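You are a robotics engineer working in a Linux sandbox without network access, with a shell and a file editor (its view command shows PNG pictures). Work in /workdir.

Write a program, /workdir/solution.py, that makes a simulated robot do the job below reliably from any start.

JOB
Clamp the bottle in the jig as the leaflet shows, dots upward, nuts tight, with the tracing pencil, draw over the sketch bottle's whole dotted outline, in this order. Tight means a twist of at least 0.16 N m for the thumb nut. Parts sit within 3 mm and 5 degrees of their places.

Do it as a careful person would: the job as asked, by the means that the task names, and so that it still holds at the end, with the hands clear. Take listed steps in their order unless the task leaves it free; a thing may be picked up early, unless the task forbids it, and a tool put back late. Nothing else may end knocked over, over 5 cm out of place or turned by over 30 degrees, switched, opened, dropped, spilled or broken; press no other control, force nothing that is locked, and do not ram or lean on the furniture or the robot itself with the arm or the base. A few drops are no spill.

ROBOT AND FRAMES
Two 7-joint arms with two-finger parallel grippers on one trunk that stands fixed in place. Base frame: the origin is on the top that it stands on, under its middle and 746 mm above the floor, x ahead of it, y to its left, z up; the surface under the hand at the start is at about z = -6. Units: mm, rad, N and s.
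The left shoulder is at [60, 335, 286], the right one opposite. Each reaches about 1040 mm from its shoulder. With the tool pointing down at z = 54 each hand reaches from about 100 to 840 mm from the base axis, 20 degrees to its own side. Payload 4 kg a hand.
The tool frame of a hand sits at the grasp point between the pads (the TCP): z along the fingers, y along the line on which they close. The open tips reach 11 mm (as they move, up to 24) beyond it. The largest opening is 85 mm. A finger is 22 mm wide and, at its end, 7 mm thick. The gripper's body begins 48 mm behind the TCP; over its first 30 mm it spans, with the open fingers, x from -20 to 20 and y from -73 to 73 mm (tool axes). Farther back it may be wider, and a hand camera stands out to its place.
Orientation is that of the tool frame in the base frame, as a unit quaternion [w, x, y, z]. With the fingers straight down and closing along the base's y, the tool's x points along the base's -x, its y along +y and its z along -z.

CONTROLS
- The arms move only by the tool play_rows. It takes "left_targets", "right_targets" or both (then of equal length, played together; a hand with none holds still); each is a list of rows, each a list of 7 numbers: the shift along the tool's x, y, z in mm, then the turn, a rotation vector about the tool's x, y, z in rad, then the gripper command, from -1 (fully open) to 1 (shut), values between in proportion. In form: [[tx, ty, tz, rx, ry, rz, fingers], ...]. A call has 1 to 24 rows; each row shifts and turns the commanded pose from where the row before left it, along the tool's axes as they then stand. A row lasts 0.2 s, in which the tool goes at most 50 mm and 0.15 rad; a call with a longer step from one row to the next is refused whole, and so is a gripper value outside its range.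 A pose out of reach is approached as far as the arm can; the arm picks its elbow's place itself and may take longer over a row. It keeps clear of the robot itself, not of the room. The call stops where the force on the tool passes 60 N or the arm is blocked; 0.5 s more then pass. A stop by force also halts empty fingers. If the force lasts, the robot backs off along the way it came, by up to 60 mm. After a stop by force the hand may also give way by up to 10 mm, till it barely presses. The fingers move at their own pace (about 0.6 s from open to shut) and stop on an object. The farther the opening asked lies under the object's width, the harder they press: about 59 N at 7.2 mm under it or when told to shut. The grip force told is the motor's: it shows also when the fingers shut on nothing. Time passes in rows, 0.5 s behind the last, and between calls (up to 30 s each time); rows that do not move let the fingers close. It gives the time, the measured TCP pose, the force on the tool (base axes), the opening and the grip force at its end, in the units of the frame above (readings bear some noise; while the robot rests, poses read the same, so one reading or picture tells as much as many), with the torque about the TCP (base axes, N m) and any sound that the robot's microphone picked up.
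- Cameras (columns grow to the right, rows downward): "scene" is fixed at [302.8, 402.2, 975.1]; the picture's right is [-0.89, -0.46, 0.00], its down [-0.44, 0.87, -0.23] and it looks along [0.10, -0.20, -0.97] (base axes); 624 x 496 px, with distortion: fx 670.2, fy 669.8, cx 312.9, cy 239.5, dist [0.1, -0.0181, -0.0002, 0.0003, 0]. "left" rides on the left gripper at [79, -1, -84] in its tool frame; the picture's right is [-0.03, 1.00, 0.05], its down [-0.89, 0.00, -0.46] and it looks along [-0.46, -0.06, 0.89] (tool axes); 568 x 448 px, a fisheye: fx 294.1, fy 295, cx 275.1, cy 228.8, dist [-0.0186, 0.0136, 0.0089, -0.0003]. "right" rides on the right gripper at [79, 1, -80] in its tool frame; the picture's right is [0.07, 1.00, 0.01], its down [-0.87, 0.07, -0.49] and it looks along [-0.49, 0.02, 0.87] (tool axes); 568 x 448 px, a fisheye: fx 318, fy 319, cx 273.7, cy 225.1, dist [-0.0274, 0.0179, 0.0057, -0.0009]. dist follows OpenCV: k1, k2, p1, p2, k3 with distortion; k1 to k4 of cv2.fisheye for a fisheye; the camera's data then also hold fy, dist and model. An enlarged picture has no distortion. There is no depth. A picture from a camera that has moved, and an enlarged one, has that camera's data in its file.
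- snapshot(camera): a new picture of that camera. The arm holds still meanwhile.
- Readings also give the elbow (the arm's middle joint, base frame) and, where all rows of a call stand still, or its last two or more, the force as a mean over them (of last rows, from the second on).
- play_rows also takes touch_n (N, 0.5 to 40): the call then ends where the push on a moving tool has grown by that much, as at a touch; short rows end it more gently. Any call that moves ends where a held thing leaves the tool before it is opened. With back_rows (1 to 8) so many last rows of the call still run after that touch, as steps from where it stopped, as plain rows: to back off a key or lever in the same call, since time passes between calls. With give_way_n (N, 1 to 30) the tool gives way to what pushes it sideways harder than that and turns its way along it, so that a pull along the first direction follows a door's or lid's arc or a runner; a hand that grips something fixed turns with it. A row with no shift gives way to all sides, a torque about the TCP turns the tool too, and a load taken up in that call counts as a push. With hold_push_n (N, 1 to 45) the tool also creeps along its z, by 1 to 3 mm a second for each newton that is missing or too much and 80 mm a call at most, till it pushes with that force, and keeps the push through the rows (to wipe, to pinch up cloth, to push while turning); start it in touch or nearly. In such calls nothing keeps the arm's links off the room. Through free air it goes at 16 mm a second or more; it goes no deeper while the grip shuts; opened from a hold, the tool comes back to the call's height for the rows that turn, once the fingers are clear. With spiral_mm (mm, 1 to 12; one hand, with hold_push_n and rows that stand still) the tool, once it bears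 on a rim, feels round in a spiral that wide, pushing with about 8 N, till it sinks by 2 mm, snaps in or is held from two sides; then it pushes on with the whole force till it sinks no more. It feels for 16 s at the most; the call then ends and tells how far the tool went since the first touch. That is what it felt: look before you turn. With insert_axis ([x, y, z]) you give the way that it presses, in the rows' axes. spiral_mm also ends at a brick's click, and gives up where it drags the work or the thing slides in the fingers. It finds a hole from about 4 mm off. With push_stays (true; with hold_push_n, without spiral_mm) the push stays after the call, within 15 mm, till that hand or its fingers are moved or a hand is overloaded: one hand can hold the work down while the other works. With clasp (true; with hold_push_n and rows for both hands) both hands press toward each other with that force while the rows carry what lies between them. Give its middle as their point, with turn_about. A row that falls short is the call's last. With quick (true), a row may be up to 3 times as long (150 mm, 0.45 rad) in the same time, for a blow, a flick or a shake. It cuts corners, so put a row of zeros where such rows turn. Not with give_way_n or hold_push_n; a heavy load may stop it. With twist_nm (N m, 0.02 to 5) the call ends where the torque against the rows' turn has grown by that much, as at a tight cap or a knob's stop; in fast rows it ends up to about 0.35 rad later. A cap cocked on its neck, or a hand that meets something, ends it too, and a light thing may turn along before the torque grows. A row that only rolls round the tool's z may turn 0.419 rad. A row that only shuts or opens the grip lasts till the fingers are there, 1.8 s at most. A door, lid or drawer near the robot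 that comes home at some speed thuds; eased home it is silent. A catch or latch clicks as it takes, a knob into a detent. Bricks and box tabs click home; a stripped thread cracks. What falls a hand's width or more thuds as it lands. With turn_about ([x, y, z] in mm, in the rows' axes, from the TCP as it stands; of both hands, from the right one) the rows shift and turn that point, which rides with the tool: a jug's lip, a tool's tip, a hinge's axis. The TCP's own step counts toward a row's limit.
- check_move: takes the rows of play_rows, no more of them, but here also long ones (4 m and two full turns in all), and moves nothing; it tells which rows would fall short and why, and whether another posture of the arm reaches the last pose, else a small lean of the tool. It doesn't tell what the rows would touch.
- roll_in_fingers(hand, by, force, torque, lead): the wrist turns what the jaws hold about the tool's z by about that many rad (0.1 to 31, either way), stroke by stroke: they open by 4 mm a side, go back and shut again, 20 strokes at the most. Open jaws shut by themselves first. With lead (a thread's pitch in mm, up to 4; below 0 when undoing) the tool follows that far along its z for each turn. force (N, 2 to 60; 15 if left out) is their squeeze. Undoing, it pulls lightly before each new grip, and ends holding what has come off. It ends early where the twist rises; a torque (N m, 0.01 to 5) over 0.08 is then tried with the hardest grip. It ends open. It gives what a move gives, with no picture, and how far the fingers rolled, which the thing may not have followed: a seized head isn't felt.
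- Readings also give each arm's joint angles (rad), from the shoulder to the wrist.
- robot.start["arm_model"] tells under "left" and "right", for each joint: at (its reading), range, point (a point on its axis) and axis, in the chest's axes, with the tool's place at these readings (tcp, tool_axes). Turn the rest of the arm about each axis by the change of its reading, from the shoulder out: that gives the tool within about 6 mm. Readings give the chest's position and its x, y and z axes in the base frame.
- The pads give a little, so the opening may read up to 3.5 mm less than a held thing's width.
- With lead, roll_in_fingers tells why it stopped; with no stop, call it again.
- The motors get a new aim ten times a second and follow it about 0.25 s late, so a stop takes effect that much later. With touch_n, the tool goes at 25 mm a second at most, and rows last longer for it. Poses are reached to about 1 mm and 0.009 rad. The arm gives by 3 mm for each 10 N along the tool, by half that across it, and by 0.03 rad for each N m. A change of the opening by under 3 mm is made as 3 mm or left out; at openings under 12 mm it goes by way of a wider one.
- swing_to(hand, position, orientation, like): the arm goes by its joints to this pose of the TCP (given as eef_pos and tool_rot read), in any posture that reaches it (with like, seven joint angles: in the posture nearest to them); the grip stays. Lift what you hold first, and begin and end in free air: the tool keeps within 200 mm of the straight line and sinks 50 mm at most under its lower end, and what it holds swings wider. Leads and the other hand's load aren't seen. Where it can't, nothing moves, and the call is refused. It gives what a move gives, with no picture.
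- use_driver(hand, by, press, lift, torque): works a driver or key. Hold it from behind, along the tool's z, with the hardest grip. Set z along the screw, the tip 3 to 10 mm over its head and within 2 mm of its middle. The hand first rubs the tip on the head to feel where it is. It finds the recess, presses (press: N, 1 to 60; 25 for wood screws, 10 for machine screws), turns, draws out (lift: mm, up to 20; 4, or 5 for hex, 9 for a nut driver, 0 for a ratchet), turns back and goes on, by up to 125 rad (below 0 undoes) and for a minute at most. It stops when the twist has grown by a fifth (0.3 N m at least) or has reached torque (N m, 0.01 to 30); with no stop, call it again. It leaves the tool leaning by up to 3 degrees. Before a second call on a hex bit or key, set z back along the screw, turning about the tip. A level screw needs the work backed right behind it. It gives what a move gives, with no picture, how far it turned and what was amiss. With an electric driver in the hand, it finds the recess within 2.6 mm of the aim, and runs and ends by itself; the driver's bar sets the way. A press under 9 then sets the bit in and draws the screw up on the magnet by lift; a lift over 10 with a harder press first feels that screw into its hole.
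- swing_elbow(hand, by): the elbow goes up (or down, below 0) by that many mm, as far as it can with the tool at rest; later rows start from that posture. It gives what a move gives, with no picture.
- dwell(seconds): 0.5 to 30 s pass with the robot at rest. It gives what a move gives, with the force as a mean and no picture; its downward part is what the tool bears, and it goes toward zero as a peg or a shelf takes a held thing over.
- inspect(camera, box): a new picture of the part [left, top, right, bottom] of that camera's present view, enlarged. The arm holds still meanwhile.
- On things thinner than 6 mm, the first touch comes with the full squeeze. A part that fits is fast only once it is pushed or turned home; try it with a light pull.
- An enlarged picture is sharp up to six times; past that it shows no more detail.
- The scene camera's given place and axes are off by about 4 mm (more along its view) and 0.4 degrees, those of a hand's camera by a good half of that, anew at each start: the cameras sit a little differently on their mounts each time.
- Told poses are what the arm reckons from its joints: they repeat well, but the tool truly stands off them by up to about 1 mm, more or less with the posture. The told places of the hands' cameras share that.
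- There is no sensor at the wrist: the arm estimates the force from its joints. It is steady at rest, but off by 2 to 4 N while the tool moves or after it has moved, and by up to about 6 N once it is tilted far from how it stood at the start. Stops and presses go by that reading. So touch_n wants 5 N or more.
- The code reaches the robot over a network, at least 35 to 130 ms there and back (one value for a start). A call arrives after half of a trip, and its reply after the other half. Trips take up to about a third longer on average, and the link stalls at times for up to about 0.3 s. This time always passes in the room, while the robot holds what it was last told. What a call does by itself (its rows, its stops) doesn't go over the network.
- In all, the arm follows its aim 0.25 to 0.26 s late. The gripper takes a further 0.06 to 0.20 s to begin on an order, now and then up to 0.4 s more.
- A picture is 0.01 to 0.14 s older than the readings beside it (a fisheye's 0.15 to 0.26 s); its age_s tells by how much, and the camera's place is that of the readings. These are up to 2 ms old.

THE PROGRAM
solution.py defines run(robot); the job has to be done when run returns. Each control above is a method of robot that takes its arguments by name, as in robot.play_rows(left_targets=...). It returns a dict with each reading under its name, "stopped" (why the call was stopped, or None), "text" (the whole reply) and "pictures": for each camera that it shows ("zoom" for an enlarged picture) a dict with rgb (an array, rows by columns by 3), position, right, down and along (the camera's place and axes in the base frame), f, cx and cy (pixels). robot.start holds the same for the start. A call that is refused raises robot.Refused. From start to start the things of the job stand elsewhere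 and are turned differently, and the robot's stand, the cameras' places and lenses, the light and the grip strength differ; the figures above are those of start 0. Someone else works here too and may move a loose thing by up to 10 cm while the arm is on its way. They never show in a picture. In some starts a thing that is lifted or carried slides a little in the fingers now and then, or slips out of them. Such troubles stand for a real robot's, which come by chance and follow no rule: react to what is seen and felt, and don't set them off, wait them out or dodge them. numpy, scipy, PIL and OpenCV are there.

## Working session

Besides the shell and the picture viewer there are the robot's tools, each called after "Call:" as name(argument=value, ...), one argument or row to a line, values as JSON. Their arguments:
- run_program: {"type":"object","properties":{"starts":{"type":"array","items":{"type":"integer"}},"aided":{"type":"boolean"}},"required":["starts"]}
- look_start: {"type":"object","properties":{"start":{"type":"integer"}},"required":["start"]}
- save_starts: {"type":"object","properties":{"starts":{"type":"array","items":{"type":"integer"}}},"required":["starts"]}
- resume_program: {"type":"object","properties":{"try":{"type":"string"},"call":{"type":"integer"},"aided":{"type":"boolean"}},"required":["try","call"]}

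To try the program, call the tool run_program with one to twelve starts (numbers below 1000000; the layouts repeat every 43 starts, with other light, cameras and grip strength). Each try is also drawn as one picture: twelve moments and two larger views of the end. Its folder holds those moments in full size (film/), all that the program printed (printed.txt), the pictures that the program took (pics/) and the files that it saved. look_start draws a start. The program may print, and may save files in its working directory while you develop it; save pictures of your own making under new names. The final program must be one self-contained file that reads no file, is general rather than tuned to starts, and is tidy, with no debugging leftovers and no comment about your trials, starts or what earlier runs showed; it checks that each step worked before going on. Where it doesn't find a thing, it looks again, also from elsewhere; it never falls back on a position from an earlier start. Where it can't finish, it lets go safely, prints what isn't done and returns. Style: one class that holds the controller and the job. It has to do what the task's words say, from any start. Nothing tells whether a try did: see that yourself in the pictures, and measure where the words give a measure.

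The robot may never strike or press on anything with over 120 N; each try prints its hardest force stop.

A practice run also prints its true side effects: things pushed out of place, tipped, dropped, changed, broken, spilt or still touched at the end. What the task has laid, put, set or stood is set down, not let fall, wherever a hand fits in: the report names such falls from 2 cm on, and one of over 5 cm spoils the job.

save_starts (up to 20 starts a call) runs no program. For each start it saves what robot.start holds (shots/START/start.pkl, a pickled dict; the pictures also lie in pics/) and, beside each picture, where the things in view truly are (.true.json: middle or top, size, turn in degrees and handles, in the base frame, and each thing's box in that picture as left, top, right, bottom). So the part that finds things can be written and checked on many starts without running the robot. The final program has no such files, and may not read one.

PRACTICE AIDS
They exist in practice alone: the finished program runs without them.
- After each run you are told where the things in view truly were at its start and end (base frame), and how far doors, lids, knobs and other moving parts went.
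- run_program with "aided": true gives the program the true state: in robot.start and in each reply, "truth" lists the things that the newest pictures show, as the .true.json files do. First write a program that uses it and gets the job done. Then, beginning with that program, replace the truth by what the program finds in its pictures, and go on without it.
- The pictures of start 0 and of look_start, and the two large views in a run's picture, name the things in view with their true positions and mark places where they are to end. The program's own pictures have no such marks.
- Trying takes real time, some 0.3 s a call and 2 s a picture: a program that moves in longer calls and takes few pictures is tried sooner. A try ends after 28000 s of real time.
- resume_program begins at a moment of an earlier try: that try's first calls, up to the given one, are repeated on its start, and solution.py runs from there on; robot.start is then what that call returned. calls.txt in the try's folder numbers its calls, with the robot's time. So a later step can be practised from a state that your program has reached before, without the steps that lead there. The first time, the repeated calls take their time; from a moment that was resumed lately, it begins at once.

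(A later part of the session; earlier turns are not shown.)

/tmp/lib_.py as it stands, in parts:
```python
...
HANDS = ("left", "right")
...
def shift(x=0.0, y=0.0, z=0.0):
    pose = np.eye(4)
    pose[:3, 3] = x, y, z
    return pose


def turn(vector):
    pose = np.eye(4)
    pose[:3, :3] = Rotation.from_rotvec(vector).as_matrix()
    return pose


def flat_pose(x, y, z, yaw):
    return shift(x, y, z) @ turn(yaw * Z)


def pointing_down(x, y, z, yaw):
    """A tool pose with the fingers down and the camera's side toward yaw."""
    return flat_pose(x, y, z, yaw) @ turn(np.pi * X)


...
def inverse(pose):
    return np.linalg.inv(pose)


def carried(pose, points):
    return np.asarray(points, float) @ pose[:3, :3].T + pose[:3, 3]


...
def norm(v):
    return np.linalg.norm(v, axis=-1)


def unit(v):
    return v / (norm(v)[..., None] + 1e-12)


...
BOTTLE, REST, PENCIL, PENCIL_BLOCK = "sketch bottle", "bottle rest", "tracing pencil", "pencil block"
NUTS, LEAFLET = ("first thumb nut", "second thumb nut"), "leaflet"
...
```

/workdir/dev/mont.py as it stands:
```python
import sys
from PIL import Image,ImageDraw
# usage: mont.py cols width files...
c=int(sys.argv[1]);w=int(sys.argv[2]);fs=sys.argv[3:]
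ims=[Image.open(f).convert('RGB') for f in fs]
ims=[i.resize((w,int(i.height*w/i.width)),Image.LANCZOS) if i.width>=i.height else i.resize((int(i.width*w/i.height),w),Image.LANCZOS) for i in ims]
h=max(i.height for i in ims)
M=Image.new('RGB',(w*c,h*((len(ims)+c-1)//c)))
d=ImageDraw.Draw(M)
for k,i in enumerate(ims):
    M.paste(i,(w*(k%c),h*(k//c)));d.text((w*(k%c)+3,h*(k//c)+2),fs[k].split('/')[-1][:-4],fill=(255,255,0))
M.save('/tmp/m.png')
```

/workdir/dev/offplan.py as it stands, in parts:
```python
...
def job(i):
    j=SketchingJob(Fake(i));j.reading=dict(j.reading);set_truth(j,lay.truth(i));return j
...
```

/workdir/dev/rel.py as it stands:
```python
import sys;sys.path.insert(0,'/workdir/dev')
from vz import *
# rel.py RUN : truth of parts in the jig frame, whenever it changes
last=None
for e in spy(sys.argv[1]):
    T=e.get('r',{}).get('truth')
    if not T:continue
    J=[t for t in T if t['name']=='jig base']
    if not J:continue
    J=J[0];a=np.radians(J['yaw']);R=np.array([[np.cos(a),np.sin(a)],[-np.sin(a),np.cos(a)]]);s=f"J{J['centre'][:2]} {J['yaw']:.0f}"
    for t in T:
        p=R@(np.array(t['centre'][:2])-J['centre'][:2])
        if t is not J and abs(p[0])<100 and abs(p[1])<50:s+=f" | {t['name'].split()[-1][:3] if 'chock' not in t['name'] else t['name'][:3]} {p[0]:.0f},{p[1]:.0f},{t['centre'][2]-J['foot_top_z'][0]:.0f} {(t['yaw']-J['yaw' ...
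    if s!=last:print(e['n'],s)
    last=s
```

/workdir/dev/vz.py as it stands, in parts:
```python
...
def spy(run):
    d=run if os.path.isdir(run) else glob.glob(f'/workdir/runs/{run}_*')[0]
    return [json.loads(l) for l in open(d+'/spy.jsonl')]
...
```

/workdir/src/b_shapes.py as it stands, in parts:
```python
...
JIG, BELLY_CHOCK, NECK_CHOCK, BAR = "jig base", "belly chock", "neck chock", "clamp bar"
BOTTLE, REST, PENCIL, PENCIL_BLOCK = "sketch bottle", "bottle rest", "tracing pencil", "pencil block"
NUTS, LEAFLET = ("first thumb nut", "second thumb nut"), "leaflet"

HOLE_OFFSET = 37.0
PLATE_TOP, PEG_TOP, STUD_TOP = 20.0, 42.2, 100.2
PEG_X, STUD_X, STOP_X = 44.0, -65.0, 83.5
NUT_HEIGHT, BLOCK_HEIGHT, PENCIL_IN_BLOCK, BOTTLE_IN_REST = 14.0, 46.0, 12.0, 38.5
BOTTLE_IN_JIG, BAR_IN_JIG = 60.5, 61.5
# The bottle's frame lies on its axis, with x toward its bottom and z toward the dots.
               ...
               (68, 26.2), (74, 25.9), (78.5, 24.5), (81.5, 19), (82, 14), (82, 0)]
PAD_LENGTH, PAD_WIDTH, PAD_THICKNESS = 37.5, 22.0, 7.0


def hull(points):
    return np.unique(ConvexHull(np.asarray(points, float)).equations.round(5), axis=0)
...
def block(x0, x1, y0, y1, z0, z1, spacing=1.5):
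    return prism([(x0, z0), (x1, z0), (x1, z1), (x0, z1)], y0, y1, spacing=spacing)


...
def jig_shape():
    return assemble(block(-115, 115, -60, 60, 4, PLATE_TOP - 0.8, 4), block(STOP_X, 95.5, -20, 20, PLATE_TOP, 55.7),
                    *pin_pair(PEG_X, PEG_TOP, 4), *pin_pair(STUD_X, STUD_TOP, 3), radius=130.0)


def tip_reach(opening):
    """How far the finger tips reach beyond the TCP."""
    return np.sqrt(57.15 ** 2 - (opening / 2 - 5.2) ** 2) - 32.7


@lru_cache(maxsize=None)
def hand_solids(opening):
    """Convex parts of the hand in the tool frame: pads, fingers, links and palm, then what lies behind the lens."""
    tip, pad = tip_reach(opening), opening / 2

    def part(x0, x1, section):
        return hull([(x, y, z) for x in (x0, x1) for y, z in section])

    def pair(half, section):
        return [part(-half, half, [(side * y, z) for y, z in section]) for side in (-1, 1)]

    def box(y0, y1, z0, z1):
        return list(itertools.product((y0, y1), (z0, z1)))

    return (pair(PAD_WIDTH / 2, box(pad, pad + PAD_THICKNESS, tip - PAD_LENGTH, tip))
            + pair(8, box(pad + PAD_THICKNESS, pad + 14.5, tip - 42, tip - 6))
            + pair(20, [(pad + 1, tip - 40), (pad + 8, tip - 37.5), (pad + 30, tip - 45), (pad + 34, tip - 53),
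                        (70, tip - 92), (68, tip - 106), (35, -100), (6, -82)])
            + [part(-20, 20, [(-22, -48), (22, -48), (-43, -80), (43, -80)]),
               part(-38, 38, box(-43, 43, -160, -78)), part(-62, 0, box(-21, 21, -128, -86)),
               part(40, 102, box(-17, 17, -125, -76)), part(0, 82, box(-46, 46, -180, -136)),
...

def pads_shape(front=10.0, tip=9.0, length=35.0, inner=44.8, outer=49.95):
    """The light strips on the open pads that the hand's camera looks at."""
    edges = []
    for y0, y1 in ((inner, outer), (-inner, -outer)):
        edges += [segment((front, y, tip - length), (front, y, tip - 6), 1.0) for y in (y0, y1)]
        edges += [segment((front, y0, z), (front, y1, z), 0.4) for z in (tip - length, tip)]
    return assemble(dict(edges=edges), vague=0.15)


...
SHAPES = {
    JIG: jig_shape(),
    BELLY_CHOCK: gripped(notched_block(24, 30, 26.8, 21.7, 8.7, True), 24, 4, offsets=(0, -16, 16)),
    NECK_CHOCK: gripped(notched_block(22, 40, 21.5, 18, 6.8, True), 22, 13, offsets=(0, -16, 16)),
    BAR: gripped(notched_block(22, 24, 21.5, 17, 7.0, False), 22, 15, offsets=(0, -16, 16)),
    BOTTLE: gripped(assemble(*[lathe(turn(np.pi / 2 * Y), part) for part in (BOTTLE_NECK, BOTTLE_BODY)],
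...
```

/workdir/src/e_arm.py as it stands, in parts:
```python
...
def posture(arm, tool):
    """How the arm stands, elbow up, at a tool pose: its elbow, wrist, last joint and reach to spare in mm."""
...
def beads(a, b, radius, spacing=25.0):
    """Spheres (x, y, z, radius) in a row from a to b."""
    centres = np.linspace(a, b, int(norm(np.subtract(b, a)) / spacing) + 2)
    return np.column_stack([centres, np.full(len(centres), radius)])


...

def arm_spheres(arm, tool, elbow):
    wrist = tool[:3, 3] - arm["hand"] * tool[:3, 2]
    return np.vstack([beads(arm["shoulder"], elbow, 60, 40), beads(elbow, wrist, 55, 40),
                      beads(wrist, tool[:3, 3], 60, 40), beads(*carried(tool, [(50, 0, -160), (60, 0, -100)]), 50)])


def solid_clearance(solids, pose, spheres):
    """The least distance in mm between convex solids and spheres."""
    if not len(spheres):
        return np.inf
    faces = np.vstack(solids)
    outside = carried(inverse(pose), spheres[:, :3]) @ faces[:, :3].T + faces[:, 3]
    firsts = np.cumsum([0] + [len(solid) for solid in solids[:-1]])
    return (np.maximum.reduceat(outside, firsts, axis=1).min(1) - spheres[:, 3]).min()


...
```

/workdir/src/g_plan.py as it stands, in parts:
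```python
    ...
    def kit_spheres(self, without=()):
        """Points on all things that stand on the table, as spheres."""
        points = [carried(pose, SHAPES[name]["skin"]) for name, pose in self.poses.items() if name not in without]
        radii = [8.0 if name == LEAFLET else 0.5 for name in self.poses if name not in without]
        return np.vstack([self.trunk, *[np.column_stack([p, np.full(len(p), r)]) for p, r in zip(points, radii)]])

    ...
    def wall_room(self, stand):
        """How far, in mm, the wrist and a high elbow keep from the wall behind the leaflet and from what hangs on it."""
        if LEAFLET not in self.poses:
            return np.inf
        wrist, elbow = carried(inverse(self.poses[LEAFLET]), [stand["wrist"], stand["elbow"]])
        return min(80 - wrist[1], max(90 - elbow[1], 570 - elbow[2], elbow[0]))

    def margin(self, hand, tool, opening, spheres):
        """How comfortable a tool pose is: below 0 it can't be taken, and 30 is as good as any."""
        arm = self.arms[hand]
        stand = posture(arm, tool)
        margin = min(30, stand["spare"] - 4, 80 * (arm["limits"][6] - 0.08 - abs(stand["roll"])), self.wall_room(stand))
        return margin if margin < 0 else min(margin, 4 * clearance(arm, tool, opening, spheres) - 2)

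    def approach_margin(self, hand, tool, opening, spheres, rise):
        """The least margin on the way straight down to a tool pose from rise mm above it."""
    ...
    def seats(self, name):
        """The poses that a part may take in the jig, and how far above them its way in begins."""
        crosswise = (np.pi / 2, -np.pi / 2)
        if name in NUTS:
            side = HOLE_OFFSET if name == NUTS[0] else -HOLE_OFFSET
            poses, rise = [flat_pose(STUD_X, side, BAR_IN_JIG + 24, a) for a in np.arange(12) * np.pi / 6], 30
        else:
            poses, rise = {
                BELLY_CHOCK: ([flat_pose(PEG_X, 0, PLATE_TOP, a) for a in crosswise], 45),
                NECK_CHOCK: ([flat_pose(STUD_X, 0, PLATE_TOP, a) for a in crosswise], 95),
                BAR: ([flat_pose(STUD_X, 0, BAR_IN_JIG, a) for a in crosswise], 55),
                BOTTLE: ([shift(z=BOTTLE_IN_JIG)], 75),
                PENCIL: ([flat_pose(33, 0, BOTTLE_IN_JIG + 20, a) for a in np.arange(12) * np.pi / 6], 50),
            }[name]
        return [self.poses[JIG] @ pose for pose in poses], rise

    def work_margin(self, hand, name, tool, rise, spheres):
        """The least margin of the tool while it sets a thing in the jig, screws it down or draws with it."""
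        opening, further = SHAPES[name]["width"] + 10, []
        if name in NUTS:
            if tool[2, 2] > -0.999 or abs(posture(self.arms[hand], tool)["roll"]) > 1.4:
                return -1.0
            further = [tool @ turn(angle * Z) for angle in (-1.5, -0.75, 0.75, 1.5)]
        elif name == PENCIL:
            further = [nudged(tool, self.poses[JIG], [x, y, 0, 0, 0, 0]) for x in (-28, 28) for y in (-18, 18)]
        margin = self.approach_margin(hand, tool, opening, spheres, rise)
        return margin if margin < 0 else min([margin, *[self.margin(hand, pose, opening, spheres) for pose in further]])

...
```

View /workdir/runs/025_start8/film.png

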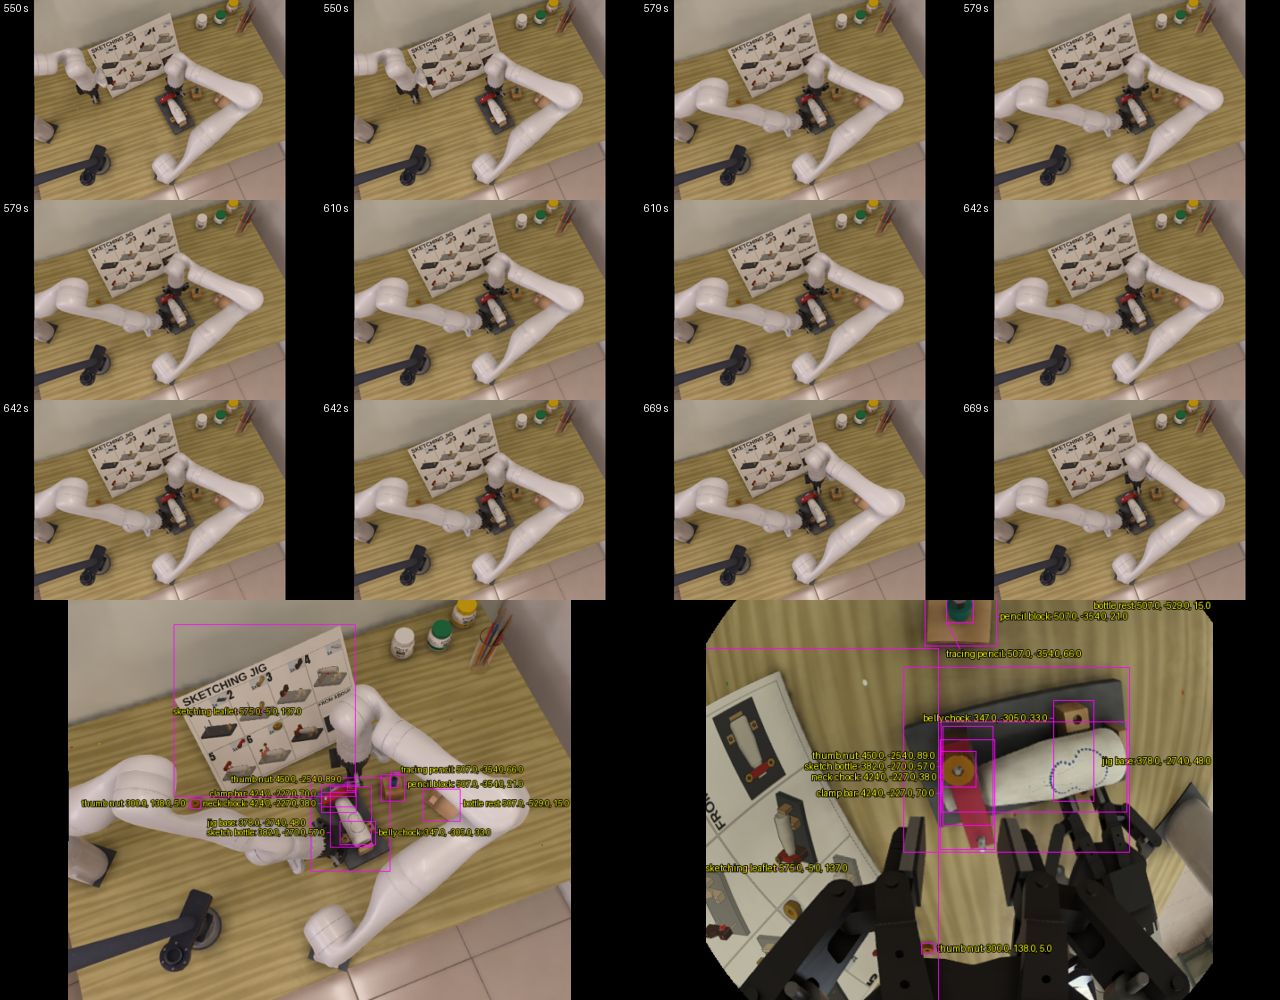

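```bash
cd /workdir && python3 - <<'EOF'
import sys;sys.path.insert(0,'dev')
from vz import *
for e in spy('025'):
    x=e.get('r',{})
    if 'right_torque' in x and (36<e['n']<62 or e['n']>116):print(e['n'],e['call'][:5],x['time'],x['right_torque'],x['right_wrist_force'],x['right_eef_pos'],x['right_opening'],x['right_finger_force'],x['left_eef_pos'],x['left_wrist_force'])
print([k for k in x])
EOF
sed -i 's/if s!=last:print(e\[.n.\],s)/if s!=last and e["n"]>=shown+step:print(e["n"],s);shown=e["n"]/; s/^last=None/last=None;shown=-99;step=int(sys.argv[2]) if sys.argv[2:] else 15/' dev/rel.py; echo 'print("end",s)' >> dev/rel.py; python3 dev/mont.py 2 568 runs/025*/pics/398_right.png $(ls runs/025*/pics/*.png | sed -n 12p)
```

```text
37 play_ 595.8 [0.11, 0.07, 0.04] [0.3, 0.3, 1.2] [447.7, -253.1, 105.7] 23.5 71.1 [312.1, -271.0, 45.1] [0.4, -0.5, -0.1]
38 dwell 597.0 [0.01, 0.04, 0.04] [0.8, 0.6, 1.6] [447.7, -253.0, 105.7] 23.5 71.0 [312.2, -271.1, 45.2] [-0.3, 0.5, 1.5]
39 play_ 597.8 [-0.87, 0.32, 0.06] [2.0, 2.7, 0.9] [447.7, -253.0, 105.7] 23.5 70.5 [312.2, -271.1, 45.1] [-0.9, 0.8, 0.6]
40 dwell 599.1 [-0.19, -0.32, 0.02] [0.7, 1.1, 1.7] [447.7, -252.9, 105.7] 23.5 70.8 [312.1, -271.2, 45.1] [-0.9, 1.0, 0.9]
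42 play_ 600.0 [-0.75, 0.1, -0.07] [1.3, 2.1, 0.5] [447.5, -252.8, 105.7] 23.1 70.8 [312.1, -271.1, 45.2] [-1.8, 1.7, 1.2]
43 dwell 601.2 [-0.39, -0.37, -0.06] [0.8, 2.0, 0.0] [447.5, -253.0, 105.7] 23.1 70.3 [312.2, -271.2, 45.1] [0.1, 0.5, 0.0]
44 play_ 602.0 [-0.25, 0.35, -0.06] [2.2, 0.5, 0.5] [447.5, -253.3, 105.7] 23.1 70.9 [311.6, -271.2, 45.1] [-1.1, 1.5, -0.1]
45 dwell 603.3 [-0.39, -0.25, -0.08] [-0.3, 2.2, 3.4] [447.3, -252.6, 106.0] 23.1 69.9 [311.9, -271.5, 45.2] [-1.8, 0.1, -0.9]
47 play_ 604.2 [-0.06, 0.5, -0.05] [2.6, 0.1, 0.0] [447.4, -252.7, 106.0] 23.1 70.7 [311.9, -271.5, 45.2] [-1.7, 1.0, -1.1]
48 dwell 605.5 [-0.34, -0.31, -0.04] [-0.4, 2.1, 1.0] [447.3, -252.6, 105.9] 23.1 70.5 [312.1, -271.5, 45.2] [0.4, -1.5, 1.1]
49 play_ 606.3 [-1.3, 0.12, -0.05] [1.7, 3.5, 0.5] [447.3, -252.5, 105.9] 23.1 70.8 [311.8, -271.3, 45.2] [-1.8, 1.7, 2.2]
50 dwell 607.5 [0.83, 0.17, -0.02] [0.5, -0.9, 0.3] [447.3, -252.9, 105.9] 23.1 70.2 [311.8, -271.5, 45.2] [-0.7, -1.1, 1.6]
52 play_ 608.4 [0.65, 0.37, 0.03] [1.5, -2.3, 1.0] [447.5, -253.0, 105.8] 23.1 70.7 [311.5, -271.2, 45.1] [0.5, 1.6, 1.6]
53 dwell 609.7 [0.14, 0.07, 0.11] [0.6, 1.0, 2.7] [447.3, -252.8, 105.8] 23.1 70.7 [311.7, -271.4, 45.1] [0.6, -0.4, -1.0]
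54 play_ 610.5 [0.84, 0.06, 0.1] [0.8, -3.2, 0.9] [447.3, -253.0, 105.8] 23.1 71.2 [311.3, -271.0, 45.1] [-0.2, -0.6, 1.2]
55 dwell 611.7 [-0.88, 0.44, -0.13] [3.1, 2.2, 1.1] [447.1, -252.4, 105.8] 23.1 70.9 [311.7, -271.4, 45.1] [-1.5, 1.2, 0.3]
57 play_ 612.7 [0.65, 0.16, 0.44] [1.0, -1.3, 3.2] [447.3, -253.3, 105.7] 23.1 70.6 [311.5, -271.0, 45.2] [-0.6, 2.3, 0.4]
58 dwell 613.9 [0.81, -0.01, 0.22] [1.2, -2.3, 0.7] [447.2, -253.0, 105.7] 23.1 71.0 [311.6, -271.3, 45.1] [-0.3, 2.2, 0.5]
59 play_ 614.7 [0.19, 0.0, 0.21] [1.5, -2.5, 0.0] [447.2, -253.3, 105.7] 23.1 70.2 [311.3, -270.8, 45.2] [-0.6, 3.8, -1.7]
60 dwell 615.9 [0.11, -0.07, 0.15] [1.6, -2.2, -0.6] [447.2, -253.0, 105.7] 23.1 70.9 [311.4, -271.1, 45.1] [-0.7, 3.6, -1.6]
117 play_ 663.3 [-0.17, 0.85, 0.89] [4.9, -1.8, 2.0] [447.9, -253.2, 105.6] 23.5 70.6 [311.0, -270.6, 45.3] [-4.2, 1.9, 1.4]
118 dwell 664.5 [-0.17, 0.8, 0.84] [4.7, -1.4, 1.7] [447.9, -253.1, 105.6] 23.5 70.3 [310.7, -270.5, 45.2] [-4.5, 2.7, 1.3]
119 play_ 665.5 [0.12, 0.17, -0.12] [1.2, -0.3, 1.2] [447.6, -253.1, 105.5] 36.0 0.0 [312.9, -270.7, 45.2] [-0.3, 0.3, -0.6]
120 dwell 666.6 [0.13, 0.15, -0.11] [1.0, -0.3, 1.3] [447.8, -253.1, 105.6] 36.0 0.0 [312.1, -271.1, 45.1] [0.8, -0.9, -1.2]
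121 play_ 668.5 [0.0, 0.04, -0.11] [0.1, 0.8, 0.3] [447.4, -253.6, 185.8] 36.0 0.0 [312.1, -271.1, 45.1] [1.7, -0.3, -0.5]
['stopped', 'time', 'left_eef_pos', 'left_tool_rot', 'left_wrist_force', 'left_torque', 'left_opening', 'left_finger_force', 'left_joint angles', 'left_elbow', 'right_eef_pos', 'right_tool_rot', 'right_wrist_force', 'right_torque', 'right_opening', 'right_finger_force', 'right_joint angles', 'right_elbow', "right joints allow a turn about the tool's z of", 'chest position', 'chest axes', 'truth']
```

View /tmp/m.png

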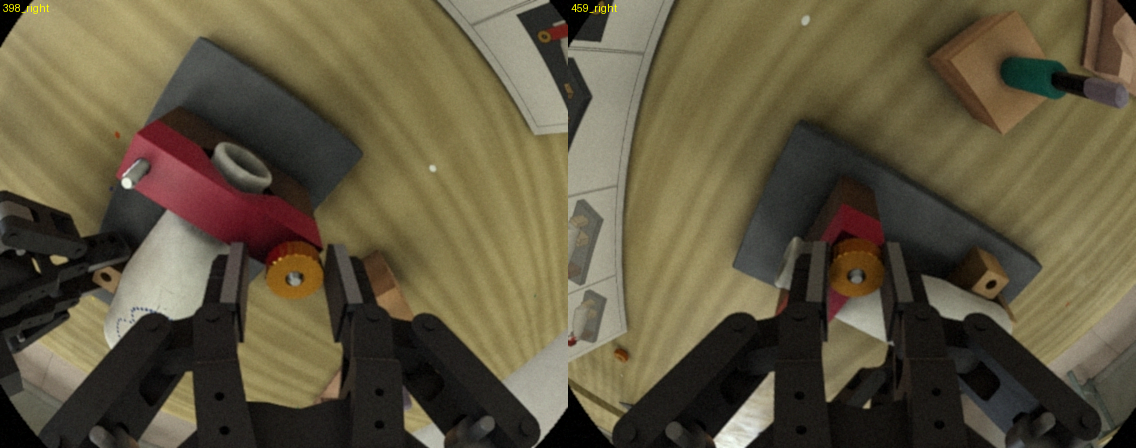

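```bash
cd /workdir
python3 - <<'EOF'
import re
s=open('src/e_arm.py').read()
old=s[s.index("def arm_spheres"):s.index("def solid_clearance")]
new='''def arm_spheres(arm, tool, elbow):
    wrist = tool[:3, 3] - arm["hand"] * tool[:3, 2]
    hand = [((0, 0, -arm["hand"]), (0, 0, -100), 55), ((0, -42, -55), (0, 42, -55), 34), ((0, -14, 2), (0, 14, 2), 23),
            ((45, 0, -155), (72, 0, -102), 46)]
    return np.vstack([beads(arm["shoulder"], elbow, 60, 40), beads(elbow, wrist, 55, 40),
                      *[beads(*carried(tool, [a, b]), radius, 35) for a, b, radius in hand]])


'''
s=s.replace(old,new);open('src/e_arm.py','w').write(s)
s=open('src/b_shapes.py').read()
s=s.replace("BOTTLE_IN_JIG, BAR_IN_JIG = 60.5, 61.5","BOTTLE_IN_JIG, BAR_IN_JIG, NUT_IN_JIG, THREAD_TOP = 60.5, 60.5, 84.3, 90.5")
s=s.replace('''def pads_shape(''','''def blocking_poses(play=3.5):
    """Tool poses in the jig's frame, each with a cost, in which the shut fingers keep the base from turning clockwise."""
    tip = tip_reach(0)
    fingers = [(sx * x, sy * y, z) for x, y, end in ((PAD_WIDTH / 2, PAD_THICKNESS, tip), (8, 14.5, tip - 6))
               for sx in (-1, 1) for sy in (-1, 1) for z in np.arange(end, tip - 40, -1.5)]
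    leans = [0 * Z] + [lean * carried(turn(a * Z), X) for lean in (0.3, 0.6, 0.85) for a in np.arange(12) * np.pi / 6]
    poses = []
    for lean, spin in itertools.product(leans, np.arange(6) * np.pi / 3):
        tool = turn(lean) @ pointing_down(0, 0, 0, spin)
        points = carried(tool, fingers)
        low = points[points[:, 2] < points[:, 2].min() + PLATE_TOP - 5]
        for x in (98, 65, 25):
            place = shift(x - low[:, 0].mean(), -PLATE_SIDE - play - low[:, 1].max(), 6 - low[:, 2].min())
            poses.append((4 * abs(norm(lean) - 0.3) + 0.04 * (98 - x), place @ tool))
    return sorted(poses, key=lambda option: option[0])


def pads_shape(''')
s=s.replace("PLATE_TOP, PEG_TOP, STUD_TOP = 20.0, 42.2, 100.2","PLATE_SIDE, PLATE_TOP, PEG_TOP, STUD_TOP = 60.0, 20.0, 42.2, 100.2").replace("block(-115, 115, -60, 60, 4, PLATE_TOP - 0.8, 4), block(","block(-115, 115, -PLATE_SIDE, PLATE_SIDE, 4, PLATE_TOP - 0.8, 4),\n                    block(")
s=s.replace("PAD_LENGTH, PAD_WIDTH, PAD_THICKNESS = 37.5, 22.0, 7.0\n","PAD_LENGTH, PAD_WIDTH, PAD_THICKNESS = 37.5, 22.0, 7.0\nHAND_CORNERS = [(x, side * y, z) for x, y, z in ((102, 17, -76), (20, 70, -66), (-20, 70, -66)) for side in (-1, 1)]\nSTROKE = 2.4\n")
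open('src/b_shapes.py','w').write(s)
s=open('src/g_plan.py').read()
s=s.replace('''        margin = min(30, stand["spare"] - 4, 80 * (arm["limits"][6] - 0.08 - abs(stand["roll"])), self.wall_room(stand))
''','''        margin = min(30, stand["spare"] - 4, 80 * (arm["limits"][6] - 0.08 - abs(stand["roll"])), self.wall_room(stand),
                     2 * (carried(tool, HAND_CORNERS)[:, 2].min() - self.table - 8))
''')
s=s.replace("flat_pose(STUD_X, side, BAR_IN_JIG + 24, a)","flat_pose(STUD_X, side, THREAD_TOP, a)")
s=s.replace('''        """The least margin of the tool while it sets a thing in the jig, screws it down or draws with it."""
        opening, further = SHAPES[name]["width"] + 10, []
        if name in NUTS:
            if tool[2, 2] > -0.999 or abs(posture(self.arms[hand], tool)["roll"]) > 1.4:
                return -1.0
            further = [tool @ turn(angle * Z) for angle in (-1.5, -0.75, 0.75, 1.5)]
        elif name == PENCIL:
''','''        """The least margin of the tool while it sets a thing in the jig or draws with it."""
        opening, further = SHAPES[name]["width"] + 10, []
        if name == PENCIL:
''')
s+='''
    def screwing_pose(self, hand, name):
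        """The tool pose on a nut in the jig, at the middle of a stroke."""
        grip = shift(z=NUT_IN_JIG - THREAD_TOP) @ SHAPES[name]["grips"][0][1]
        return min((seat @ grip for seat in self.seats(name)[0]), key=lambda tool: abs(posture(self.arms[hand], tool)["roll"]))

    def plan_screwing(self, name):
        """The best way to turn a nut with one hand while the other blocks the base: its merit, hands and blocking pose."""
        kit = self.kit_spheres(without=[name, JIG])
        best = dict(merit=-np.inf)
        for hand, helper in (HANDS, HANDS[::-1]):
            arm = self.arms[hand]
            strokes = [self.screwing_pose(hand, name) @ turn(a * STROKE * Z) for a in (-0.5, -0.25, 0, 0.25, 0.5)]
            turning = min(self.approach_margin(hand, tool, 36, self.kit_spheres([JIG, *self.fitted]), 25) for tool in strokes)
            elbow, aside = posture(arm, strokes[0])["elbow"], unit(np.cross(Z, strokes[0][:3, 3] - arm["shoulder"]))
            spheres = np.vstack([kit, *[arm_spheres(arm, tool, elbow + swing * aside) + [0, 0, 0, 12]
                                        for tool, swing in zip(strokes, np.linspace(-60, 60, 5))]])
            for cost, pose in blocking_poses():
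                cost += 2 * (hand != self.busy)
                if turning < 0 or turning - cost <= best["merit"]:
                    break
                margin = min(turning, self.approach_margin(helper, self.poses[JIG] @ pose, 0, spheres, 30))
                if margin >= 0 and margin - cost > best["merit"]:
                    best = dict(merit=margin - cost, hand=hand, helper=helper, block=pose)
        return best
'''
open('src/g_plan.py','w').write(s)
EOF
cat > dev/t_hold.py <<'EOF'
from offplan import *
for i in range(43):
    t=time.time();j=job(i);out=[]
    for n in(BELLY_CHOCK,NECK_CHOCK,BOTTLE,BAR,*NUTS):j.poses[n]=j.seats(n)[0][0];j.fitted.append(n)
    for n in NUTS:
        p=j.plan_screwing(n);j.busy=p.get('hand')
        out.append('%s %3.0f x%3.0f l%.1f'%(p['hand'][0],p['merit'],p['block'][0,3],np.arccos(-p['block'][2,2])) if 'hand' in p else '      NONE     ')
    print('%2d'%i,*out,'%.0fs'%(time.time()-t),end='\n' if i%2 else '   |   ')
EOF
cd dev; python3 t_hold.py
```

```text
 0 r  28 x 98 l0.3 r  30 x100 l0.3 1s   |    1 l  28 x 98 l0.3 l  29 x 98 l0.6 0s
 2 l  27 x 96 l0.6 r  27 x 99 l0.6 1s   |    3       NONE            NONE      1s
 4 l  28 x100 l0.3 l  30 x100 l0.3 0s   |    5 l  -1 x 98 l0.6 l   6 x 98 l0.6 1s
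 6 l  27 x101 l0.6 l  29 x101 l0.6 0s   |    7 r  28 x 98 l0.3 r  30 x 98 l0.3 1s
 8 r  28 x 96 l0.3 r  29 x 99 l0.6 1s   |    9 l  28 x 98 l0.3 l  30 x 98 l0.3 0s
10 r  28 x 98 l0.3 r  30 x 98 l0.3 0s   |   11 r  28 x 98 l0.3 r  30 x 98 l0.3 0s
12 r  28 x 98 l0.3 r  30 x100 l0.3 0s   |   13 l  28 x 98 l0.3 l  30 x 98 l0.3 0s
14 l  28 x 99 l0.3 l  30 x 99 l0.3 0s   |   15 r  18 x 99 l0.6       NONE      0s
16 l  28 x 99 l0.3 l  30 x100 l0.3 0s   |   17 l  28 x 98 l0.3 l  28 x 98 l0.8 0s
18 l  28 x 98 l0.3 l  29 x100 l0.3 0s   |   19 r  28 x 98 l0.3 r  30 x 98 l0.3 0s
20 r  28 x 97 l0.3 l  14 x 66 l0.3 1s   |   21 r  28 x 98 l0.3 r  29 x 99 l0.6 1s
22 r   9 x100 l0.3 r  30 x100 l0.3 0s   |   23 r  27 x 64 l0.3 l  -4 x 65 l0.8 1s
24 l  28 x100 l0.3 l  30 x100 l0.3 0s   |   25 r  28 x 99 l0.3 r  21 x100 l0.3 2s
26 r  25 x 25 l0.3       NONE      1s   |   27 l  28 x100 l0.3 l  30 x100 l0.3 0s
28 r  28 x 98 l0.3 r  30 x100 l0.3 0s   |   29 r  28 x 98 l0.3 r  24 x 99 l0.6 1s
30 l  28 x 98 l0.3 r   8 x100 l0.6 0s   |   31 r  11 x 25 l0.6       NONE      0s
32 l  28 x 98 l0.3 r  28 x100 l0.3 1s   |   33 l  28 x 98 l0.3 l  30 x100 l0.3 0s
34 r  24 x 24 l0.6 l  20 x100 l0.8 1s   |   35 l  19 x 95 l0.8 r   2 x 67 l0.6 2s
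36 l  28 x 98 l0.3       NONE      0s   |   37 l  28 x 98 l0.3 r  28 x100 l0.3 1s
38 l  26 x 98 l0.8       NONE      1s   |   39 l  28 x 98 l0.3 r  27 x100 l0.6 1s
40 r  28 x 98 l0.3 r  30 x 98 l0.3 0s   |   41 r  28 x 98 l0.3 r  12 x100 l0.6 1s
42 r  24 x 23 l0.6 l  12 x101 l0.8 1s   |   
```

```bash
cd /workdir && python3 - <<'EOF'
s=open('src/b_shapes.py').read()
old=s[s.index("def blocking_poses"):s.index("def pads_shape")]
new='''@lru_cache(maxsize=None)
def blocking_poses(side, play=3.5):
    """Tool poses in the jig's frame, with costs, in which shut fingers keep the base from turning with the nut on a side."""
    tip = tip_reach(0)
    fingers = [(sx * x, sy * y, z) for x, y, end in ((PAD_WIDTH / 2, PAD_THICKNESS, tip), (8, 14.5, tip - 6))
               for sx in (-1, 1) for sy in (-1, 1) for z in np.arange(end, tip - 40, -1.5)]
    stations = [(0.04 * (98 - x), shift(x, -PLATE_SIDE)) for x in (98, 65, 25)]
    stations.append((5.0, flat_pose(-side * PLATE_END, -side * 47, 0, -side * np.pi / 2)))
    leans = [0 * Z] + [lean * carried(turn(a * Z), X) for lean in (0.3, 0.6, 0.85) for a in np.arange(12) * np.pi / 6]
    poses = []
    for lean, spin in itertools.product(leans, np.arange(6) * np.pi / 3):
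        tool = turn(lean) @ pointing_down(0, 0, 0, spin)
        points = carried(tool, fingers)
        low = points[points[:, 2] < points[:, 2].min() + PLATE_TOP - 5]
        tool = shift(-low[:, 0].mean(), -play - low[:, 1].max(), 6 - low[:, 2].min()) @ tool
        poses += [(cost + 4 * abs(norm(lean) - 0.3), station @ tool) for cost, station in stations]
    return sorted(poses, key=lambda option: option[0])


'''
s=s.replace(old,new).replace("PLATE_SIDE, PLATE_TOP, PEG_TOP, STUD_TOP = 60.0,","PLATE_END, PLATE_SIDE, PLATE_TOP, PEG_TOP, STUD_TOP = 115.0, 60.0,").replace("block(-115, 115, -PLATE","block(-PLATE_END, PLATE_END, -PLATE")
s=s.replace('"leaflet"\n','"leaflet"\nNUT_SIDES = dict(zip(NUTS, (1, -1)))\n',1)
open('src/b_shapes.py','w').write(s)
s=open('src/g_plan.py').read()
s=s.replace('''            side = HOLE_OFFSET if name == NUTS[0] else -HOLE_OFFSET
''','''            side = HOLE_OFFSET * NUT_SIDES[name]
''')
s=s[:s.index("    def screwing_pose")]+'''    def plan_screwing(self, name):
        """The best way to turn a nut with one hand while the other blocks the base.

        Gives its merit, the hands, and their poses in the jig's frame: in the middle of a stroke, and blocking.
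        """
        jig, kit = self.poses[JIG], self.kit_spheres(without=[JIG])
        around = self.kit_spheres(without=[JIG, *self.fitted])
        on_nut = shift(STUD_X, HOLE_OFFSET * NUT_SIDES[name], NUT_IN_JIG) @ SHAPES[name]["grips"][0][1]
        best = dict(merit=-np.inf)
        for roll, (hand, helper) in itertools.product((0, -1.1, 1.1), (HANDS, HANDS[::-1])):
            arm = self.arms[hand]
            middle = on_nut @ turn(arm["roll_sense"] * (roll - posture(arm, jig @ on_nut)["roll"]) * Z)
            stroke = {share: jig @ middle @ turn(share * STROKE * Z) for share in np.linspace(-0.5, 0.5, 5)}
            turning = min(self.approach_margin(hand, tool, 36, around, 22) for tool in stroke.values())
            elbow, aside = posture(arm, stroke[0])["elbow"], unit(np.cross(Z, stroke[0][:3, 3] - arm["shoulder"]))
            spheres = np.vstack([kit, *[arm_spheres(arm, tool, elbow + 120 * share * aside) + [0, 0, 0, 12]
                                        for share, tool in stroke.items()]])
            for cost, pose in blocking_poses(NUT_SIDES[name]):
                cost += 2 * (hand != self.busy) + 4 * abs(roll)
                if turning < 0 or turning - cost <= best["merit"]:
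                    break
                margin = min(turning, self.approach_margin(helper, jig @ pose, 0, spheres, 30))
                if margin >= 0 and margin - cost > best["merit"]:
                    best = dict(merit=margin - cost, hand=hand, helper=helper, middle=middle, block=pose)
        return best
'''
open('src/g_plan.py','w').write(s)
EOF
cd dev; python3 t_hold.py
```

```text
 0 r  28 x 98 l0.3 r  30 x100 l0.3 1s   |    1 l  28 x 98 l0.3 l  29 x 98 l0.6 0s
 2 l  27 x 95 l0.6 r  27 x 99 l0.6 1s   |    3 r  17 x-132 l0.8 l  23 x138 l0.3 3s
 4 l  28 x100 l0.3 l  30 x100 l0.3 0s   |    5 l  24 x 98 l0.3 l  23 x133 l0.3 3s
 6 l  27 x101 l0.6 l  29 x101 l0.6 0s   |    7 r  28 x 98 l0.3 r  30 x 98 l0.3 1s
 8 r  28 x 96 l0.3 r  29 x 99 l0.6 1s   |    9 l  26 x 98 l0.3 l  30 x 98 l0.3 0s
10 r  28 x 98 l0.3 r  30 x 98 l0.3 0s   |   11 r  28 x 98 l0.3 r  30 x 98 l0.3 0s
12 r  28 x 98 l0.3 r  30 x100 l0.3 0s   |   13 l  28 x 98 l0.3 l  30 x 98 l0.3 0s
14 l  28 x 99 l0.3 l  30 x 99 l0.3 0s   |   15 r  18 x 99 l0.6       NONE      1s
16 l  28 x 99 l0.3 l  30 x100 l0.3 0s   |   17 r  28 x 98 l0.3 r  29 x 99 l0.6 0s
18 l  28 x 98 l0.3 l  29 x100 l0.3 0s   |   19 r  28 x 98 l0.3 r  30 x 98 l0.3 0s
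20 r  28 x 97 l0.3 r  25 x138 l0.3 1s   |   21 r  28 x 98 l0.3 r  29 x 99 l0.6 1s
22 r   9 x100 l0.3 r  30 x100 l0.3 0s   |   23 r  27 x 64 l0.3 r  24 x130 l0.6 2s
24 l  28 x100 l0.3 l  30 x100 l0.3 0s   |   25 l  28 x 99 l0.3 r  22 x 98 l0.6 2s
26 r  25 x 25 l0.3 r  24 x130 l0.6 2s   |   27 l  28 x100 l0.3 l  30 x100 l0.3 0s
28 r  28 x 98 l0.3 r  30 x100 l0.3 0s   |   29 r  28 x 98 l0.3 r  26 x 98 l0.3 2s
30 l  28 x 98 l0.3 r   8 x100 l0.6 0s   |   31 r  11 x 25 l0.6       NONE      1s
32 l  28 x 98 l0.3 r  28 x100 l0.3 1s   |   33 l  28 x 98 l0.3 l  30 x100 l0.3 0s
34 r  24 x 24 l0.6 r  24 x130 l0.6 2s   |   35 r  20 x 97 l0.3 r  25 x138 l0.3 3s
36 l  28 x 98 l0.3 r  22 x128 l0.6 1s   |   37 l  28 x 98 l0.3 r  28 x100 l0.3 1s
38 l  26 x 98 l0.8 r  12 x 99 l0.3 1s   |   39 l  28 x 98 l0.3 r  27 x100 l0.6 1s
40 r  28 x 98 l0.3 r  30 x 98 l0.3 0s   |   41 r  28 x 98 l0.3 r  12 x100 l0.6 4s
42 r  24 x 23 l0.6 r  24 x130 l0.6 2s   |   
```

```bash
cd /workdir && cp src/b_shapes.py /tmp/b.py && sed -i 's/for i in range(43):/for i in map(int,sys.argv[1:]) if sys.argv[1:] else range(43):/' dev/t_hold.py && for st in "flat_pose(-106, PLATE_SIDE, 0, np.pi)" "flat_pose(PLATE_END, 15, 0, np.pi/2)" "flat_pose(56, 43, 30, np.pi/2)"; do cp /tmp/b.py src/b_shapes.py; sed -i "s|^    leans = \[0 \* Z\]|    stations.append((8.0, $st))\n&|" src/b_shapes.py; (cd dev; python3 t_hold.py 22 15 30 31 38 41); done; cp /tmp/b.py src/b_shapes.py
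```

```text
22 r   9 x100 l0.3 r  30 x100 l0.3 0s   |   15 r  18 x 99 l0.6       NONE      1s
30 l  28 x 98 l0.3 r   8 x100 l0.6 0s   |   31 r  11 x 25 l0.6       NONE      2s
38 l  26 x 98 l0.8 r  19 x-106 l0.6 1s   |   41 r  28 x 98 l0.3 r  12 x100 l0.6 5s
22 r   9 x100 l0.3 r  30 x100 l0.3 0s   |   15 r  18 x 99 l0.6       NONE      1s
30 l  28 x 98 l0.3 r   8 x100 l0.6 0s   |   31 r  14 x132 l0.8       NONE      2s
38 l  26 x 98 l0.8 r  12 x 99 l0.3 2s   |   41 r  28 x 98 l0.3 l  12 x131 l0.6 5s
22 r   9 x100 l0.3 r  30 x100 l0.3 0s   |   15 r  18 x 99 l0.6       NONE      1s
30 l  28 x 98 l0.3 r   8 x100 l0.6 0s   |   31 r  11 x 25 l0.6       NONE      2s
38 l  26 x 98 l0.8 r  12 x 99 l0.3 2s   |   41 r  28 x 98 l0.3 r  12 x100 l0.6 5s
```

```bash
cd /workdir/dev && cat > /tmp/t.py <<'EOF'
from offplan import *
for i in (15,31):
    j=job(i)
    for n in(BELLY_CHOCK,NECK_CHOCK,BOTTLE,BAR,*NUTS):j.poses[n]=j.seats(n)[0][0];j.fitted.append(n)
    J=j.poses[JIG];print(i,[carried(inverse(J),j.arms[h]['shoulder'])[:2] for h in HANDS],{n[:8]:carried(inverse(J),j.poses[n][:3,3])[:2] for n in(PENCIL,REST,LEAFLET)},carried(inverse(J),[0,0,0]))
    on=shift(STUD_X,-37,NUT_IN_JIG)@SHAPES[NUTS[1]]['grips'][0][1];arm=j.arms['right']
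    mid=on@turn(arm['roll_sense']*(-posture(arm,J@on)['roll'])*Z)
    print([round(j.approach_margin('right',J@mid@turn(a*Z),36,j.kit_spheres([JIG,*j.fitted]),22)) for a in np.arange(-2.4,2.5,.6)])
    P=blocking_poses(-1);kit=j.kit_spheres([JIG]);sp=np.vstack([arm_spheres(arm,J@mid@turn(a*Z),posture(arm,J@mid)['elbow']) for a in(-1.2,0,1.2)])
    R=np.array([[*p[:2,3],j.approach_margin('left',J@p,0,kit[:1],30),j.approach_margin('left',J@p,0,kit,30),j.approach_margin('left',J@p,0,sp,30)] for c,p in P])
    print((R[:,2:]>0).sum(0));print(R[np.argsort(-R[:,2:].min(1))[:4]])
EOF
PYTHONPATH=. python3 /tmp/t.py
```

```text
Traceback (most recent call last):
  File "/tmp/t.py", line 1, in <module>
    from offplan import *
  File "/workdir/dev/offplan.py", line 2, in <module>
    from vz import *
  File "/workdir/dev/vz.py", line 1, in <module>
    import json,glob,os,sys,numpy as np,cv2
ModuleNotFoundError: No module named 'cv2'
```

```bash
cd /workdir/dev && cp /tmp/t.py t.py && python3 t.py
```

```text
15 [array([ -85.6 , -162.45]), array([562.22, -36.26])] {'tracing ': array([121.92, 169.38]), 'bottle r': array([270.19,  25.01]), 'leaflet': array([-59.63, 218.65])} [ 249.78 -158.25    8.  ]
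[-3, -93, -123, -19, -22, -39, -15, 30, 7]
[392 154 131]
[[128.6   47.33  30.    30.    30.  ]
 [128.41  49.31  30.    30.    30.  ]
 [131.44  48.21  30.    30.    30.  ]
 [131.44  48.21  30.    30.    30.  ]]
31 [array([-186.46,  -99.17]), array([ 471.92, -145.34])] {'tracing ': array([197.12, -33.83]), 'bottle r': array([333.97, -69.47]), 'leaflet': array([ 33.09, 237.78])} [ 138.63 -182.11   10.  ]
[-9, -17, -61, -75, -45, -14, -14, 30, 30]
[539 131 169]
[[137.25  49.12  30.    30.    30.  ]
 [130.93  48.8   30.    30.    30.  ]
 [141.62  47.33  30.    30.    30.  ]
 [137.75  48.8   30.    30.    30.  ]]
```

```bash
cd /workdir && python3 - <<'EOF'
s=open('src/g_plan.py').read()
s=s[:s.index("    def plan_screwing")]+'''    def strokes(self, hand, name):
        """Ways for a hand to turn a nut: the least margin, a cost, and tool poses in the jig's frame along the stroke."""
        arm, jig, around = self.arms[hand], self.poses[JIG], self.kit_spheres(without=[JIG, *self.fitted])
        on_nut = shift(STUD_X, HOLE_OFFSET * NUT_SIDES[name], NUT_IN_JIG) @ SHAPES[name]["grips"][0][1]
        middle = -arm["roll_sense"] * posture(arm, jig @ on_nut)["roll"]
        poses = [on_nut @ turn((middle + 0.3 * step) * Z) for step in range(-8, 9)]
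        margins = [self.approach_margin(hand, jig @ pose, 36, around, 22) for pose in poses]
        for steps, cost, spacing in ((8, 0, 2), (4, 9, 2), (2, 18, 1)):
            for first in range(0, 17 - steps, spacing):
                part = slice(first, first + steps + 1)
                yield min(margins[part]), cost + 1.2 * abs(first + steps / 2 - 8) + 2 * (hand != self.busy), poses[part]

    def plan_screwing(self, name):
        """The best way to turn a nut with one hand while the other blocks the base: the hands, stroke and blocking pose."""
        jig, kit = self.poses[JIG], self.kit_spheres(without=[JIG])
        options = [(*stroke, hand, helper) for hand, helper in (HANDS, HANDS[::-1]) for stroke in self.strokes(hand, name)]
        best = dict(merit=-np.inf)
        for turning, cost, stroke, hand, helper in sorted(options, key=lambda option: option[1] - option[0]):
            if turning < 0 or turning - cost <= best["merit"] + 2:
                continue
            arm, tools = self.arms[hand], [jig @ pose for pose in stroke[::2]]
            elbow, aside = posture(arm, tools[0])["elbow"], unit(np.cross(Z, tools[0][:3, 3] - arm["shoulder"]))
            spheres = np.vstack([kit, *[arm_spheres(arm, tool, elbow + swing * aside) + [0, 0, 0, 12]
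                                        for tool, swing in zip(tools, np.linspace(-60, 60, len(tools)))]])
            for more, pose in blocking_poses(NUT_SIDES[name]):
                if turning - cost - more <= best["merit"]:
                    break
                margin = min(turning, self.approach_margin(helper, jig @ pose, 0, spheres, 30))
                if margin >= 0 and margin - cost - more > best["merit"]:
                    best = dict(merit=margin - cost - more, hand=hand, helper=helper, stroke=stroke, block=pose)
        return best
'''
open('src/g_plan.py','w').write(s)
s=open('src/b_shapes.py').read().replace("STROKE = 2.4\n","");open('src/b_shapes.py','w').write(s)
s=open('dev/t_hold.py').read().replace("'%s %3.0f x","'%d %s %3.0f x").replace("%(p['hand'][0]","%(len(p['stroke']),p['hand'][0]");open('dev/t_hold.py','w').write(s)
EOF
cd dev; python3 t_hold.py 2 3 22 15 30 31 38 41 36 5
```

```text
 2 9 l  27 x 95 l0.6 9 r  27 x 99 l0.6 1s   |    3 9 r  17 x-132 l0.8 9 l  23 x138 l0.3 4s
22 9 r   9 x100 l0.3 9 r  30 x100 l0.3 0s   |   15 9 r  18 x 99 l0.6 3 r -13 x 98 l0.6 1s
30 9 l  28 x 98 l0.3 9 r   8 x100 l0.6 0s   |   31 9 r  11 x 25 l0.6 3 r  -3 x138 l0.6 4s
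38 9 l  26 x 98 l0.8 9 r  12 x 99 l0.3 3s   |   41 9 r  28 x 98 l0.3 9 r  12 x100 l0.6 11s
36 9 l  28 x 98 l0.3 9 r  22 x128 l0.6 1s   |    5 9 l  23 x 98 l0.3 9 l  23 x133 l0.3 5s
```

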